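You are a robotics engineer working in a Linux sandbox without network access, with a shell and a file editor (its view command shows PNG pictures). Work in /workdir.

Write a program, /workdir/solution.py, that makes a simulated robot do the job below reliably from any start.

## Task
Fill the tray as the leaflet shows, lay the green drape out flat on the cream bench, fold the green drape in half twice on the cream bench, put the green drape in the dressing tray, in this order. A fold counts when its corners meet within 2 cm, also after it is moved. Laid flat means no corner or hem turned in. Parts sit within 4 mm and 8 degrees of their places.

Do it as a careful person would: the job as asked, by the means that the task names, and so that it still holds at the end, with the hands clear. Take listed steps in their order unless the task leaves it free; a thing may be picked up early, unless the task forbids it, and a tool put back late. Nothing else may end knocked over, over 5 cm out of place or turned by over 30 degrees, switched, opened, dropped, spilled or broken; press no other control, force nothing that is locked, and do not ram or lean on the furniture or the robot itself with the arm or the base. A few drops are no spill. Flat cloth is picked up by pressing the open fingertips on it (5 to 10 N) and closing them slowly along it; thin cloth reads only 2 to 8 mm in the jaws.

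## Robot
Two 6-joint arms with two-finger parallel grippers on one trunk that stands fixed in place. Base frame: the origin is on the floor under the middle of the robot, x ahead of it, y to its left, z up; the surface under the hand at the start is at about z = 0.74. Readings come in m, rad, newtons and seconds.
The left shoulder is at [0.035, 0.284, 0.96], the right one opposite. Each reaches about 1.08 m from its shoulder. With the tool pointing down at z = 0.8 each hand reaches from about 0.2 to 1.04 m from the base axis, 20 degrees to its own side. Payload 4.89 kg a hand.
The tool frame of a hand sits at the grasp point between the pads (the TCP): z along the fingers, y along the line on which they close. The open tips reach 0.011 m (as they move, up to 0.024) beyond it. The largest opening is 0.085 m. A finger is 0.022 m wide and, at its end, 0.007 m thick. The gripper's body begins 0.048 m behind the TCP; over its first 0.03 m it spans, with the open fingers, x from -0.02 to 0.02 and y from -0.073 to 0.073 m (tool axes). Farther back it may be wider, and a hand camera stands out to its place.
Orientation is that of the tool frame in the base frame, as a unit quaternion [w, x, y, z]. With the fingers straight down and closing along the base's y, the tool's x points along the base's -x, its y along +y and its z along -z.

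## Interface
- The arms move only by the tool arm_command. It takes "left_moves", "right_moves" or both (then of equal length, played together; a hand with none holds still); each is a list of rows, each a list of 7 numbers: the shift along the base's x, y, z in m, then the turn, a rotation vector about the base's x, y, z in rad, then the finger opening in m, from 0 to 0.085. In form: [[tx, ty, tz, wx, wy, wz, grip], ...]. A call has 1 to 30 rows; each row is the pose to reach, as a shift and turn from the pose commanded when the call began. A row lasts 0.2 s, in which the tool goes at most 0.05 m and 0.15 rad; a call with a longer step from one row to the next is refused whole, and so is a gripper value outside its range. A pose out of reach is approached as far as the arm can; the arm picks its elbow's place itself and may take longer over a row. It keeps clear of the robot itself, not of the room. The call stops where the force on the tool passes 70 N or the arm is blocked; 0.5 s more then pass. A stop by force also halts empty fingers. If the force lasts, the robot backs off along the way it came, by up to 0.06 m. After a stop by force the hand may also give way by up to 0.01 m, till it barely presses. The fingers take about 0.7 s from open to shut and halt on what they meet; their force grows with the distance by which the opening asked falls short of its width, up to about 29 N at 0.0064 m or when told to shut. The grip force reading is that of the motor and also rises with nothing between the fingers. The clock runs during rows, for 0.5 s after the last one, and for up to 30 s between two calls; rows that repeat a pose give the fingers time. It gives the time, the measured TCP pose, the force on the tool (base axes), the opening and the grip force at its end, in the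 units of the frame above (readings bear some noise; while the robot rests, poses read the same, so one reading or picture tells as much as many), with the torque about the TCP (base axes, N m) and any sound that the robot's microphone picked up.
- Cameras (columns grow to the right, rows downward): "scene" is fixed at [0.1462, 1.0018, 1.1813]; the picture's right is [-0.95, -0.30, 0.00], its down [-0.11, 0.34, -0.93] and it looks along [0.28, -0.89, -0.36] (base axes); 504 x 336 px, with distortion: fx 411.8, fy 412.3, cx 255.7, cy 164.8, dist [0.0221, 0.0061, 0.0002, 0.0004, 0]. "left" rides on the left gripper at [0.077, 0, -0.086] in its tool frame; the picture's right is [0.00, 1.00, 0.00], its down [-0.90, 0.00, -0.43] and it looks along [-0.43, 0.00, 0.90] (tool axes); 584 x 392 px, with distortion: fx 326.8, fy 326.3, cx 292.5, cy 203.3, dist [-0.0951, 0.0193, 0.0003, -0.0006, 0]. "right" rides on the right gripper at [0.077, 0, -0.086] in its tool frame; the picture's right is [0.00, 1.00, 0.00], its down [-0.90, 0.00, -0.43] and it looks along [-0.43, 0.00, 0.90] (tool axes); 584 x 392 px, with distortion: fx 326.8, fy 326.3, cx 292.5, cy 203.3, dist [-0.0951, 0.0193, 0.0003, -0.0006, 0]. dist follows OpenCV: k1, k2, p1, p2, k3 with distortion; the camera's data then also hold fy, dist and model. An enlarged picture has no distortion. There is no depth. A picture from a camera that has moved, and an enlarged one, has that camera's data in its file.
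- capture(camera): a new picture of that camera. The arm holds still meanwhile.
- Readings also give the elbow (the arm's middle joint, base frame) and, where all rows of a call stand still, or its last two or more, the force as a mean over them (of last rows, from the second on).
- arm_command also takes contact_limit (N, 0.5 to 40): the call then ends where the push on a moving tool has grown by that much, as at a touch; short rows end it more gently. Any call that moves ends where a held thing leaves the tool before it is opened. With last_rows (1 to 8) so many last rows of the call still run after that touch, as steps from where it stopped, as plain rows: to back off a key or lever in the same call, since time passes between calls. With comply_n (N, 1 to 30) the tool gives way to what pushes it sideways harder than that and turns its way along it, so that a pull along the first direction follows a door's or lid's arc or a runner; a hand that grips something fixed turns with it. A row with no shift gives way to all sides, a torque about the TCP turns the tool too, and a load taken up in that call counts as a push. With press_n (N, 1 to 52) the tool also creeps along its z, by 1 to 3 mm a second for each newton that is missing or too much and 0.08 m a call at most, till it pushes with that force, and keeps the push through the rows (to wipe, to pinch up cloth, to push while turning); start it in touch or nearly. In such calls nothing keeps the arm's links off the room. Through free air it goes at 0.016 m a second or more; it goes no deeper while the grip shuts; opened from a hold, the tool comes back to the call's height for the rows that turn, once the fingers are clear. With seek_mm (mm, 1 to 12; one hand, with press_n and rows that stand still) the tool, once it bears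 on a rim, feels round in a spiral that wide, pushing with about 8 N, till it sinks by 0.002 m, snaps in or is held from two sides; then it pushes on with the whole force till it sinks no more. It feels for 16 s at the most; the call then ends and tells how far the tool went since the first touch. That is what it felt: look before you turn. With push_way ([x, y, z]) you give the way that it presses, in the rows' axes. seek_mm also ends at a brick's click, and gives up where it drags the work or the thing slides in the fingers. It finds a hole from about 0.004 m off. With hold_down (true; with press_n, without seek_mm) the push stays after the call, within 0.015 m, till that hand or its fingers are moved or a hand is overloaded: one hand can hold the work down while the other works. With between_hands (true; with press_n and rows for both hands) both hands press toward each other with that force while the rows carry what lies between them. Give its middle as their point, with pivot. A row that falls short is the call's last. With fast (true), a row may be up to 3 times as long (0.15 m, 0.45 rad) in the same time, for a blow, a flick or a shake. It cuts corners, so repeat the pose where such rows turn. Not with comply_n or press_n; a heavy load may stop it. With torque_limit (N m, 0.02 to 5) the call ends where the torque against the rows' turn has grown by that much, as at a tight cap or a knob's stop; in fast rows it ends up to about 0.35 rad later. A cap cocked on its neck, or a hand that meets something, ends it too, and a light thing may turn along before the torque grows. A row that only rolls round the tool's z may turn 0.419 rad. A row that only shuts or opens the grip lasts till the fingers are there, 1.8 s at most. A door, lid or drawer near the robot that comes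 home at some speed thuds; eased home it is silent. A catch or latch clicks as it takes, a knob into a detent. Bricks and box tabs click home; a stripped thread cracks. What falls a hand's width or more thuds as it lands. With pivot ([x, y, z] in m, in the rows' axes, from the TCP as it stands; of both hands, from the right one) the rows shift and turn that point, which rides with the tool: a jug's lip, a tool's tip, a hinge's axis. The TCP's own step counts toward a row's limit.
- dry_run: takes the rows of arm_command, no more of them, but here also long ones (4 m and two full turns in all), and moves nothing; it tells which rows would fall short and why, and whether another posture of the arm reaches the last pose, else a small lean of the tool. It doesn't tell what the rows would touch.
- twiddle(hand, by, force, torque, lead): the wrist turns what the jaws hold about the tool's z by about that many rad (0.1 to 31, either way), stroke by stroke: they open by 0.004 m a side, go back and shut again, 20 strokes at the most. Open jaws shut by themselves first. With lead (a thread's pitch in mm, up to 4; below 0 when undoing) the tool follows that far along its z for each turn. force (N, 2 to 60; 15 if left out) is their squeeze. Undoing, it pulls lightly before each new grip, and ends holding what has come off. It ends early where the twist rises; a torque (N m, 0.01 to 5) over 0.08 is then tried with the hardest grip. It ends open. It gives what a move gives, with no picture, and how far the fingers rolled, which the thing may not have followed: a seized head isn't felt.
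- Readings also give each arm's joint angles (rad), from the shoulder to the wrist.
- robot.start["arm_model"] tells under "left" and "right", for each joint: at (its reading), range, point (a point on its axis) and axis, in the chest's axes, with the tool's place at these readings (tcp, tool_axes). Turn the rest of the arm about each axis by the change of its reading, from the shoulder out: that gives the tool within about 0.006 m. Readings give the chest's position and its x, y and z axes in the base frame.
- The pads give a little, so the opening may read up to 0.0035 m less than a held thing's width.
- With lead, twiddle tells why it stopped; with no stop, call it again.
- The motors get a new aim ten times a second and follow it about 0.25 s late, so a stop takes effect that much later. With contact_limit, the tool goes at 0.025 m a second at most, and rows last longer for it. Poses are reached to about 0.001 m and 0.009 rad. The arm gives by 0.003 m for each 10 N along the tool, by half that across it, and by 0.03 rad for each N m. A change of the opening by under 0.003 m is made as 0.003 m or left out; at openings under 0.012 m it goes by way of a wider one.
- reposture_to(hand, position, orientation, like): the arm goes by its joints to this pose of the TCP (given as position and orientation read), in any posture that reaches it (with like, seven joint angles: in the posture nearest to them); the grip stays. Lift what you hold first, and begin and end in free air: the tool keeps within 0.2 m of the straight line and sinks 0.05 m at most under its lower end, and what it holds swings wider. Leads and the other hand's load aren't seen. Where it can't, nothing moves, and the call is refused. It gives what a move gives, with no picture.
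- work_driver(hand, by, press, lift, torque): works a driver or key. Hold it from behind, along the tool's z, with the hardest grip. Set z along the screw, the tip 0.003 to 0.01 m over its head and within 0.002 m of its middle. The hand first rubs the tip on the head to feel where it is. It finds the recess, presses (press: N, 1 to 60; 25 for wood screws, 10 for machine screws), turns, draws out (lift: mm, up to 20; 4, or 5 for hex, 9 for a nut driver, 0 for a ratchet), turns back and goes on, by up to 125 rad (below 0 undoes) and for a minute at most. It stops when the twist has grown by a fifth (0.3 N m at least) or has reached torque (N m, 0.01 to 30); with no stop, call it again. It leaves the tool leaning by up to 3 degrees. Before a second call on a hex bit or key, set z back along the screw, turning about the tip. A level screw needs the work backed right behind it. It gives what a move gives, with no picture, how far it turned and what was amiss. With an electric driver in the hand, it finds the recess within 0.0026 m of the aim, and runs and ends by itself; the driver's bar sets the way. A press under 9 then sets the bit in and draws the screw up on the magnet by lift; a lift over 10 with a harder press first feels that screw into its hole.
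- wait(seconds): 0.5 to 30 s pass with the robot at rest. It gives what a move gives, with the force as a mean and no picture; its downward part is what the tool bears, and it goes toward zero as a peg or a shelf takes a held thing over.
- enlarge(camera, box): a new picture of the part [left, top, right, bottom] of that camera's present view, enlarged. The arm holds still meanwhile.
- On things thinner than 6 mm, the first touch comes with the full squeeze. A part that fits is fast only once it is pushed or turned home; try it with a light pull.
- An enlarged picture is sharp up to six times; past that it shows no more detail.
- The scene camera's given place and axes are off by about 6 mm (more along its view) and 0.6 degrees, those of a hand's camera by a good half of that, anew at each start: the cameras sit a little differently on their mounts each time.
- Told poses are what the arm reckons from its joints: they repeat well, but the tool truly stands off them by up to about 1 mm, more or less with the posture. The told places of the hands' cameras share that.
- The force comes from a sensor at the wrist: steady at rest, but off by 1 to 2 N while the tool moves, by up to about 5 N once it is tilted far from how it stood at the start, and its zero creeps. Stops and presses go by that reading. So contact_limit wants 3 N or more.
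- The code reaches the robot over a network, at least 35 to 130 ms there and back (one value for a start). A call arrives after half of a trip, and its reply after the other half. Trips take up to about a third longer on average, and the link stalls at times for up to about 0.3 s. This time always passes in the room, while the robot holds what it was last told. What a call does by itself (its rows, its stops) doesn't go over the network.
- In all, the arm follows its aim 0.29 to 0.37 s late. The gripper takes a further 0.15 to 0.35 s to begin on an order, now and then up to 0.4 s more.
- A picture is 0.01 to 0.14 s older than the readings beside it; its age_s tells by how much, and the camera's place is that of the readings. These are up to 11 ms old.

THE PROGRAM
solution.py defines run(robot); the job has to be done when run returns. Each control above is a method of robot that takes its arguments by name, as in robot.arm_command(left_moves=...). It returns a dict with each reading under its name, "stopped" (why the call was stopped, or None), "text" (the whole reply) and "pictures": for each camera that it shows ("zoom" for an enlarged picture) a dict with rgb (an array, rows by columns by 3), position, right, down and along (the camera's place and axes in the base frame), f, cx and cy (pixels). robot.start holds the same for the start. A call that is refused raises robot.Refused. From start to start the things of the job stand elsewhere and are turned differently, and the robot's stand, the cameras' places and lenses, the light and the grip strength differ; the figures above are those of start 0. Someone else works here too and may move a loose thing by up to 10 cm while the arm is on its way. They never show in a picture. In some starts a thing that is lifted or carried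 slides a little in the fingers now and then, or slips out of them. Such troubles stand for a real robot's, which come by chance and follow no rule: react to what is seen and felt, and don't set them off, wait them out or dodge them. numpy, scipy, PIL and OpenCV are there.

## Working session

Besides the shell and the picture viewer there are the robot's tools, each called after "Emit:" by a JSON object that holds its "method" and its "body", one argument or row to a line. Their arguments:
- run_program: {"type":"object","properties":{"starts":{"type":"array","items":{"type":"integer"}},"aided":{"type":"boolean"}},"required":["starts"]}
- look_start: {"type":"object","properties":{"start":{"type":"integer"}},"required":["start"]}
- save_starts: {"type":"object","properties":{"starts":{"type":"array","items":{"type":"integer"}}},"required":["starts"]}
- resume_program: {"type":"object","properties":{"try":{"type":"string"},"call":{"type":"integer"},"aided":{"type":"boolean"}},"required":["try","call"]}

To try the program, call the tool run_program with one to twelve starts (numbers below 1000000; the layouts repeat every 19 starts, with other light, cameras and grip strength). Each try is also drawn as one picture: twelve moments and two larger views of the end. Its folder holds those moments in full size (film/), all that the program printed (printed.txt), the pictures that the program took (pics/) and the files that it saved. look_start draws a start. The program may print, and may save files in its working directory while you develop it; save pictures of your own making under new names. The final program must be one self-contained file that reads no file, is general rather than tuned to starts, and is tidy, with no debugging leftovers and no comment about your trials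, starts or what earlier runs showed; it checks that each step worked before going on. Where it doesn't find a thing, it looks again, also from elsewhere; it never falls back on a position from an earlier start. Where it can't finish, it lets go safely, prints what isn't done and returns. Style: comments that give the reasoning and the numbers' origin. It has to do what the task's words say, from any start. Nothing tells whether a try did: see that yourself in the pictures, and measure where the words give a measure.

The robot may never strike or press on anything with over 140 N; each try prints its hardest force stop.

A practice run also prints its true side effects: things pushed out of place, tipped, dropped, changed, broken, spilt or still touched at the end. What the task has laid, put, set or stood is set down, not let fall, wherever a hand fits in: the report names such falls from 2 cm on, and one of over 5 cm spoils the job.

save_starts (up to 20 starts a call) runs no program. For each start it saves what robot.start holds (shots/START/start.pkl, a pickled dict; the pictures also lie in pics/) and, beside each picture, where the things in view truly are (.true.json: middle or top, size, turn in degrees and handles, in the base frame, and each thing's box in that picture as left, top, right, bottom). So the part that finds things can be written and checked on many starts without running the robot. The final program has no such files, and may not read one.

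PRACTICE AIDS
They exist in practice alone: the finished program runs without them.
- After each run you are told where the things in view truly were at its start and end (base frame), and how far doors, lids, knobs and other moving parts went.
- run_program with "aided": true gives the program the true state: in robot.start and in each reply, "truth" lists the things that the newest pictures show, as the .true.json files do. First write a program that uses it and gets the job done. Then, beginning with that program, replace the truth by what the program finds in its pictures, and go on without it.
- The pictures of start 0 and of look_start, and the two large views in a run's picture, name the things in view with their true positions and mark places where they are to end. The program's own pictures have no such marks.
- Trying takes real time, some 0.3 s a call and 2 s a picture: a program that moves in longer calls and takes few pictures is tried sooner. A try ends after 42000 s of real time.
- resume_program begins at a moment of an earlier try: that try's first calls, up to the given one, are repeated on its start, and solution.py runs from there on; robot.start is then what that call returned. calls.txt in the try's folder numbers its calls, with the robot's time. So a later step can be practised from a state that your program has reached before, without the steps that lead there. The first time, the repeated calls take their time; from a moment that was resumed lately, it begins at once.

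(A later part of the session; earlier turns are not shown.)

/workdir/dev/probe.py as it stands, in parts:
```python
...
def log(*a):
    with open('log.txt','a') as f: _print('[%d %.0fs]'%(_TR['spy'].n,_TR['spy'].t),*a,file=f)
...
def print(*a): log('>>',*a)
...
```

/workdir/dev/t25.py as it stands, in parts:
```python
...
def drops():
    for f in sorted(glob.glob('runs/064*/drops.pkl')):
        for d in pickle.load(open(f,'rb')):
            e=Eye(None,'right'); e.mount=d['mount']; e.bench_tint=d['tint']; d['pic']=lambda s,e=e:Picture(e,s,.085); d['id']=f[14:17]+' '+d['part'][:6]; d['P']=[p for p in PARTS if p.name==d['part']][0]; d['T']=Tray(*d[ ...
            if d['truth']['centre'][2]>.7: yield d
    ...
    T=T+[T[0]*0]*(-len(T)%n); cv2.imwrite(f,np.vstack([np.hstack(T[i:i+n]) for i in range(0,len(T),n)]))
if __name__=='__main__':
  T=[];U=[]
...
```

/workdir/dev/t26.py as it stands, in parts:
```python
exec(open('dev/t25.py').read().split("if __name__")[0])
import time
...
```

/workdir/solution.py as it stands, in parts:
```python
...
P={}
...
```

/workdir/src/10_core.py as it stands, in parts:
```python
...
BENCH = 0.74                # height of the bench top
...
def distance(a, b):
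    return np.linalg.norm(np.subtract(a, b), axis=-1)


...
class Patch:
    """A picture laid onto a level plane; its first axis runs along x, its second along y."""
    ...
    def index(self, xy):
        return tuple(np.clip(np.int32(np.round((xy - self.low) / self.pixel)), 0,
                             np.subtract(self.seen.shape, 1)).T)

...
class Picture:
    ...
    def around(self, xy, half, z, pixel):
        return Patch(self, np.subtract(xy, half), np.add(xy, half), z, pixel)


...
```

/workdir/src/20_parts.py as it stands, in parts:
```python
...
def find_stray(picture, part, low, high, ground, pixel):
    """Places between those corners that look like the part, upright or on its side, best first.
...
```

View /workdir/out/a.png

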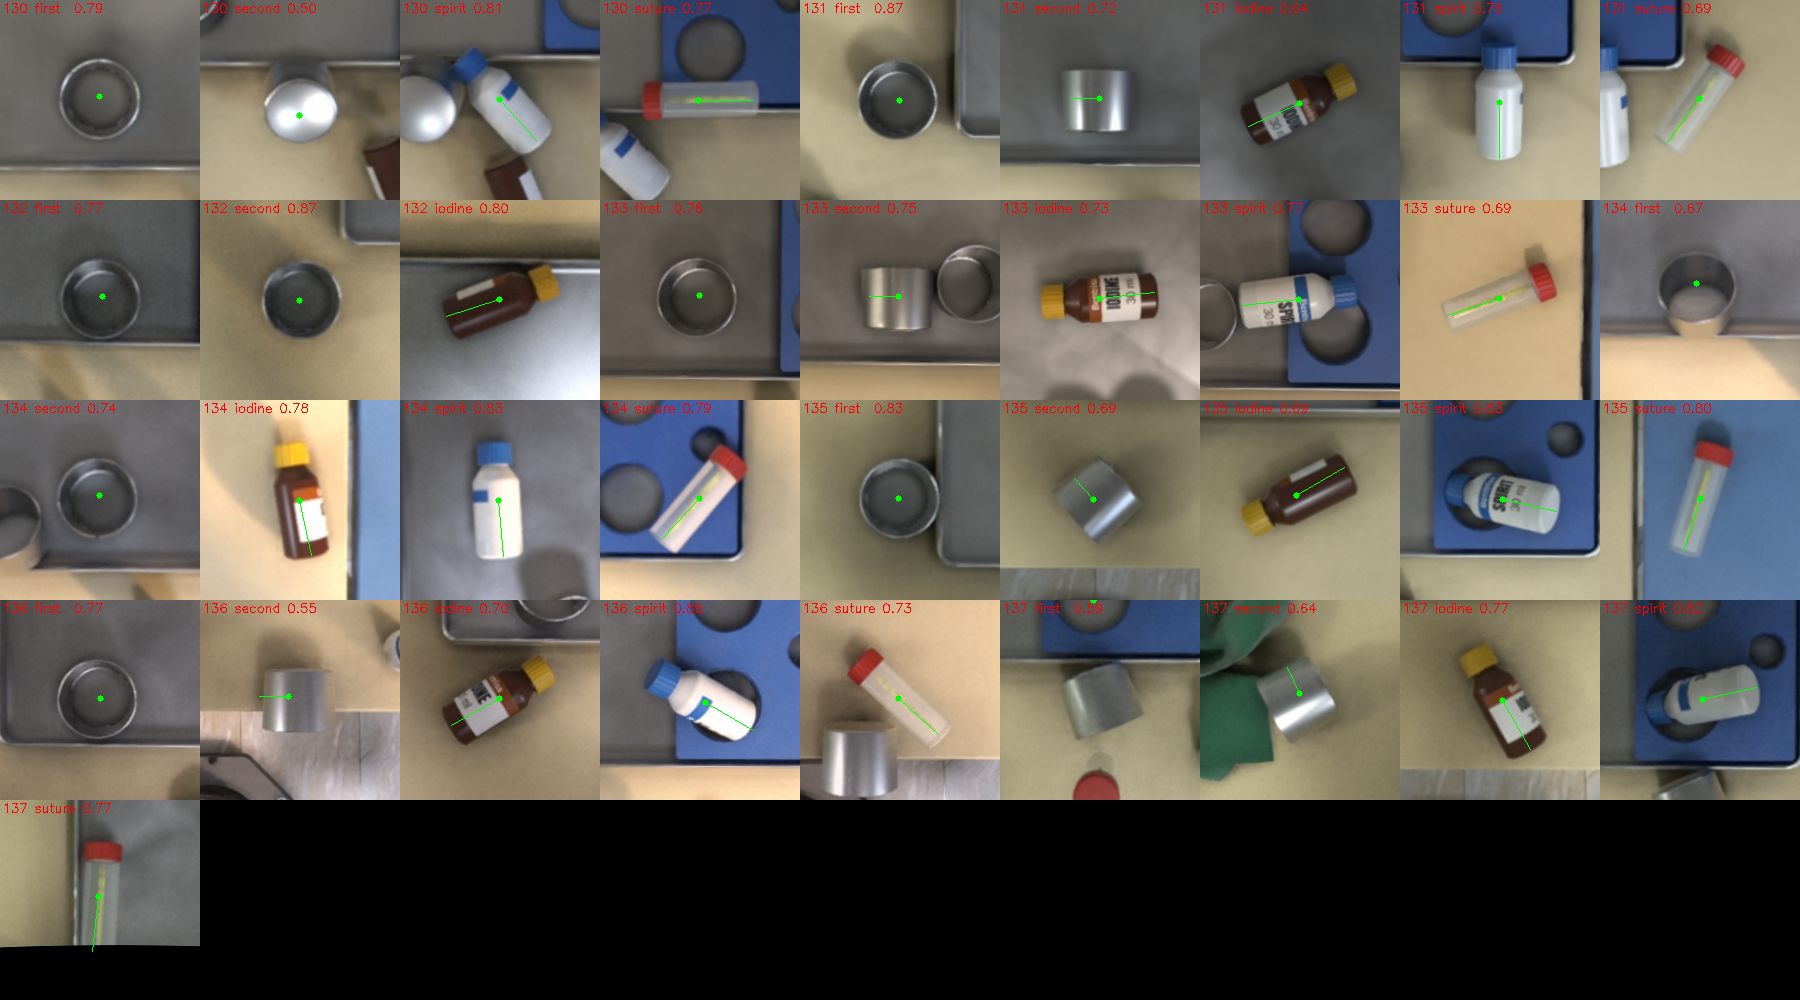

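```bash
cd /workdir; cat > dev/t27.py <<'EOF'
exec(open('dev/t25.py').read().split("if __name__")[0])
def change(a,b,part,xy):
    p,q=[pic.around(xy,part.radius,BENCH+part.radius,.002) for pic in (a,b)]
    both=p.seen&q.seen
    return np.abs(np.log((p.rgb+4)/(q.rgb+4)))[both].mean() if both.any() else 0
for d in drops():
    c=np.array(d['truth']['centre']); tr=d['T']; P=d['P']; a,b=d['pic'](d['after']),d['pic'](d['before'])
    F=find_stray(a,P,(d['front']-.04,tr.middle[1]-.42),(d['front']+.42,tr.middle[1]+.6),BENCH,.002)
    L=sorted([(s+min(change(a,b,P,xy),.1)*4,change(a,b,P,xy),distance(xy,c[:2])) for s,xy,h in F],reverse=True)
    print(d['id'],[(round(float(s),2),round(float(k),3),int(e*1000)) for s,k,e in L[:4]])
EOF
python3 dev/t27.py
```

```text
130 first  [(1.03, 0.022, 185), (1.02, 0.344, 5), (0.94, 0.343, 5), (0.89, 0.039, 150)]
130 second [(1.06, 0.52, 10), (1.03, 0.02, 127), (1.02, 0.754, 84), (0.98, 0.513, 9)]
130 spirit [(1.18, 0.517, 3), (1.0, 0.451, 32), (1.0, 0.09, 110), (1.0, 0.206, 56)]
130 suture [(1.19, 0.478, 8), (0.88, 0.124, 40), (0.84, 0.112, 44), (0.84, 0.191, 27)]
131 first  [(1.21, 0.599, 2), (1.16, 0.081, 307), (1.08, 0.035, 350), (0.94, 0.574, 10)]
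131 second [(1.17, 0.076, 157), (1.16, 0.057, 151), (1.09, 0.151, 0), (0.92, 0.118, 15)]
131 iodine [(0.92, 0.4, 0), (0.88, 0.133, 35), (0.73, 0.066, 250), (0.65, 0.055, 287)]
131 spirit [(1.16, 0.391, 7), (1.1, 0.234, 49), (1.08, 0.124, 92), (1.05, 0.155, 86)]
131 suture [(0.92, 0.101, 2), (0.73, 0.061, 106), (0.69, 0.067, 128), (0.64, 0.056, 173)]
132 first  [(1.24, 0.071, 104), (1.07, 0.064, 325), (0.93, 0.275, 34), (0.92, 0.065, 134)]
132 second [(1.35, 0.159, 346), (1.3, 0.685, 2), (1.04, 0.162, 371), (1.02, 0.132, 244)]
132 iodine [(1.17, 0.995, 5), (0.96, 0.196, 67), (0.87, 0.165, 312), (0.86, 0.176, 251)]
133 first  [(1.16, 0.051, 90), (1.07, 0.056, 243), (0.96, 0.312, 5), (0.86, 0.248, 11)]
133 second [(1.19, 0.154, 3), (1.09, 0.035, 139), (0.99, 0.138, 5), (0.91, 0.08, 52)]
133 iodine [(1.0, 0.474, 5), (0.9, 0.169, 41), (0.7, 0.061, 248), (0.63, 0.048, 200)]
133 spirit [(1.18, 0.701, 11), (1.06, 0.146, 52), (1.01, 0.213, 61), (1.01, 0.09, 156)]
133 suture [(0.93, 0.195, 6), (0.87, 0.128, 15), (0.73, 0.077, 227), (0.59, 0.04, 155)]
134 first  [(1.23, 0.068, 181), (1.15, 0.46, 15), (1.09, 0.453, 17), (1.0, 0.165, 195)]
134 second [(1.22, 0.068, 121), (1.1, 0.089, 63), (1.03, 0.373, 4), (1.01, 0.089, 63)]
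134 iodine [(1.09, 0.862, 6), (0.87, 0.225, 48), (0.7, 0.076, 171), (0.67, 0.051, 316)]
134 spirit [(1.17, 0.583, 5), (0.9, 0.502, 12), (0.81, 0.036, 312), (0.8, 0.041, 246)]
134 suture [(1.0, 0.438, 17)]
135 first  [(1.06, 0.026, 334), (1.02, 0.364, 4), (0.95, 0.045, 142), (0.89, 0.343, 11)]
135 second [(1.02, 0.017, 312), (0.95, 0.077, 146), (0.94, 0.287, 8), (0.83, 0.266, 12)]
135 iodine [(1.04, 0.76, 1), (0.82, 0.117, 251), (0.81, 0.109, 180), (0.81, 0.277, 38)]
135 spirit [(1.15, 0.634, 4), (1.05, 0.255, 28), (1.01, 0.251, 41), (1.0, 0.079, 48)]
135 suture [(0.98, 0.276, 1), (0.75, 0.077, 320), (0.68, 0.057, 342)]
136 first  [(1.17, 0.081, 135), (1.13, 0.045, 235), (0.9, 0.344, 7), (0.89, 0.056, 247)]
136 second [(1.06, 0.028, 228), (0.94, 0.392, 20), (0.85, 0.423, 22), (0.84, 0.101, 81)]
136 iodine [(1.07, 0.591, 1), (0.95, 0.168, 64), (0.94, 0.319, 40), (0.7, 0.056, 202)]
136 spirit [(1.24, 0.77, 8), (1.03, 0.115, 30), (1.02, 0.154, 32), (1.01, 0.084, 145)]
136 suture [(1.1, 0.112, 1), (0.9, 0.199, 66), (0.84, 0.552, 39), (0.63, 0.046, 234)]
137 first  [(1.34, 0.127, 69), (1.15, 0.109, 685), (1.14, 0.101, 330), (1.01, 0.114, 143)]
137 second [(1.14, 0.051, 435), (1.06, 0.419, 10), (0.99, 0.079, 462), (0.95, 0.055, 227)]
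137 iodine [(1.12, 0.574, 1), (0.98, 0.577, 31), (0.81, 0.143, 64), (0.63, 0.046, 199)]
137 spirit [(1.18, 0.722, 0), (1.12, 0.699, 31), (1.12, 0.25, 30), (1.01, 0.148, 65)]
137 suture [(1.1, 0.314, 8), (0.71, 0.038, 72), (0.59, 0.04, 271)]
```

```bash
cd /workdir; cat > dev/t27.py <<'EOF'
exec(open('dev/t25.py').read().split("if __name__")[0])
for d in drops():
    c=np.array(d['truth']['centre']); tr=d['T']; P=d['P']; a,b=d['pic'](d['after']),d['pic'](d['before']); box=(d['front']-.04,tr.middle[1]-.42),(d['front']+.42,tr.middle[1]+.6)
    F=find_stray(a,P,*box,BENCH,.002)
    p,q=[Patch(k,*box,BENCH+P.radius,.002) for k in (a,b)]; both=p.seen&q.seen
    r=np.log((p.rgb+4)/(q.rgb+4)); ch=gaussian_filter(np.abs(r-np.median(r[both],0)).mean(-1)*both,7)
    L=sorted([(s+3*min(ch[p.index(xy)],.2),ch[p.index(xy)],distance(xy,c[:2]),distance(xy,d['home'])) for s,xy,h in F],reverse=True)
    print(d['id'],[(round(float(s),2),round(float(k),2),int(e*1000))+(('H',) if h<.04 else ()) for s,k,e,h in L[:4]])
EOF
python3 dev/t27.py
```

```text
130 first  [(1.22, 0.37, 5), (1.14, 0.37, 5), (0.99, 0.02, 185), (0.83, 0.03, 150)]
130 second [(1.26, 0.6, 10), (1.22, 0.78, 84), (1.18, 0.62, 9), (1.04, 0.7, 80)]
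130 spirit [(1.38, 0.54, 3), (1.2, 0.35, 32), (1.07, 0.16, 56), (0.93, 0.09, 46)]
130 suture [(1.39, 0.38, 8), (0.97, 0.18, 27), (0.8, 0.11, 40), (0.76, 0.11, 44)]
131 first  [(1.41, 0.65, 2), (1.14, 0.64, 10), (1.03, 0.03, 350), (1.0, 0.06, 307)]
131 second [(1.14, 0.15, 0), (0.99, 0.02, 151), (0.98, 0.04, 157), (0.92, 0.13, 15)]
131 iodine [(1.12, 0.37, 0), (1.03, 0.18, 35), (0.54, 0.04, 287), (0.52, 0.02, 250)]
131 spirit [(1.36, 0.43, 7, 'H'), (1.23, 0.29, 34), (1.21, 0.26, 35), (1.19, 0.17, 49)]
131 suture [(0.93, 0.14, 2), (0.52, 0.01, 106), (0.48, 0.02, 128), (0.46, 0.02, 173)]
132 first  [(1.13, 0.22, 34), (1.1, 0.33, 3), (1.05, 0.03, 104), (1.04, 0.26, 9)]
132 second [(1.5, 0.58, 2), (1.2, 0.56, 4), (1.09, 0.04, 346), (0.79, 0.05, 371)]
132 iodine [(1.37, 0.7, 5), (1.05, 0.2, 36), (0.74, 0.06, 67), (0.57, 0.03, 312)]
133 first  [(1.16, 0.32, 5), (1.07, 0.04, 90), (1.06, 0.27, 11), (0.96, 0.04, 243)]
133 second [(1.18, 0.13, 3), (1.01, 0.02, 139), (1.0, 0.14, 5), (0.86, 0.11, 41)]
133 iodine [(1.2, 0.41, 5), (0.92, 0.14, 41), (0.54, 0.03, 248), (0.48, 0.01, 200)]
133 spirit [(1.38, 0.57, 11), (1.18, 0.43, 26), (1.16, 0.36, 32), (1.05, 0.13, 52)]
133 suture [(1.02, 0.16, 6), (0.73, 0.08, 15), (0.56, 0.05, 227), (0.5, 0.02, 155)]
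134 first  [(1.35, 0.59, 15), (1.29, 0.58, 17), (1.03, 0.02, 181), (0.93, 0.11, 195)]
134 second [(1.23, 0.32, 4), (1.09, 0.33, 6), (1.03, 0.03, 121), (0.95, 0.07, 63)]
134 iodine [(1.29, 0.86, 6), (1.07, 0.3, 48), (0.68, 0.07, 61), (0.6, 0.04, 316)]
134 spirit [(1.37, 0.47, 5), (1.1, 0.43, 12), (0.76, 0.03, 312), (0.75, 0.04, 227)]
134 suture [(1.2, 0.38, 17)]
135 first  [(1.22, 0.38, 4), (1.09, 0.37, 11), (1.02, 0.02, 334), (0.88, 0.04, 142)]
135 second [(1.14, 0.28, 8, 'H'), (1.03, 0.33, 12, 'H'), (1.0, 0.02, 312), (0.83, 0.06, 146)]
135 iodine [(1.24, 0.74, 1), (1.01, 0.35, 38), (0.49, 0.02, 251), (0.48, 0.02, 178)]
135 spirit [(1.35, 0.56, 4), (1.25, 0.24, 28), (1.21, 0.25, 41), (1.14, 0.36, 36)]
135 suture [(1.18, 0.22, 1), (0.51, 0.02, 320), (0.5, 0.02, 342)]
136 first  [(1.1, 0.32, 7), (1.04, 0.26, 14), (1.02, 0.02, 235), (0.97, 0.04, 135)]
136 second [(1.14, 0.4, 20), (1.05, 0.43, 22), (1.01, 0.02, 228), (0.79, 0.04, 139)]
136 iodine [(1.27, 0.54, 1), (1.14, 0.34, 40), (1.06, 0.17, 64), (0.61, 0.05, 202)]
136 spirit [(1.44, 0.66, 8), (1.15, 0.46, 19), (1.04, 0.14, 32), (1.02, 0.13, 30)]
136 suture [(1.06, 0.12, 1), (1.04, 0.34, 39), (0.96, 0.15, 66), (0.53, 0.03, 234)]
137 first  [(1.2, 0.3, 8), (1.13, 0.26, 15), (1.05, 0.17, 132), (1.05, 0.03, 69)]
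137 second [(1.26, 0.38, 10), (1.07, 0.39, 3), (1.01, 0.02, 435), (0.82, 0.05, 462)]
137 iodine [(1.32, 0.51, 1), (1.18, 0.46, 31), (0.79, 0.12, 64), (0.55, 0.03, 199)]
137 spirit [(1.38, 0.61, 0), (1.32, 0.6, 31), (1.32, 0.26, 30), (1.16, 0.55, 33)]
137 suture [(1.29, 0.2, 8), (0.71, 0.05, 72), (0.5, 0.02, 271)]
```

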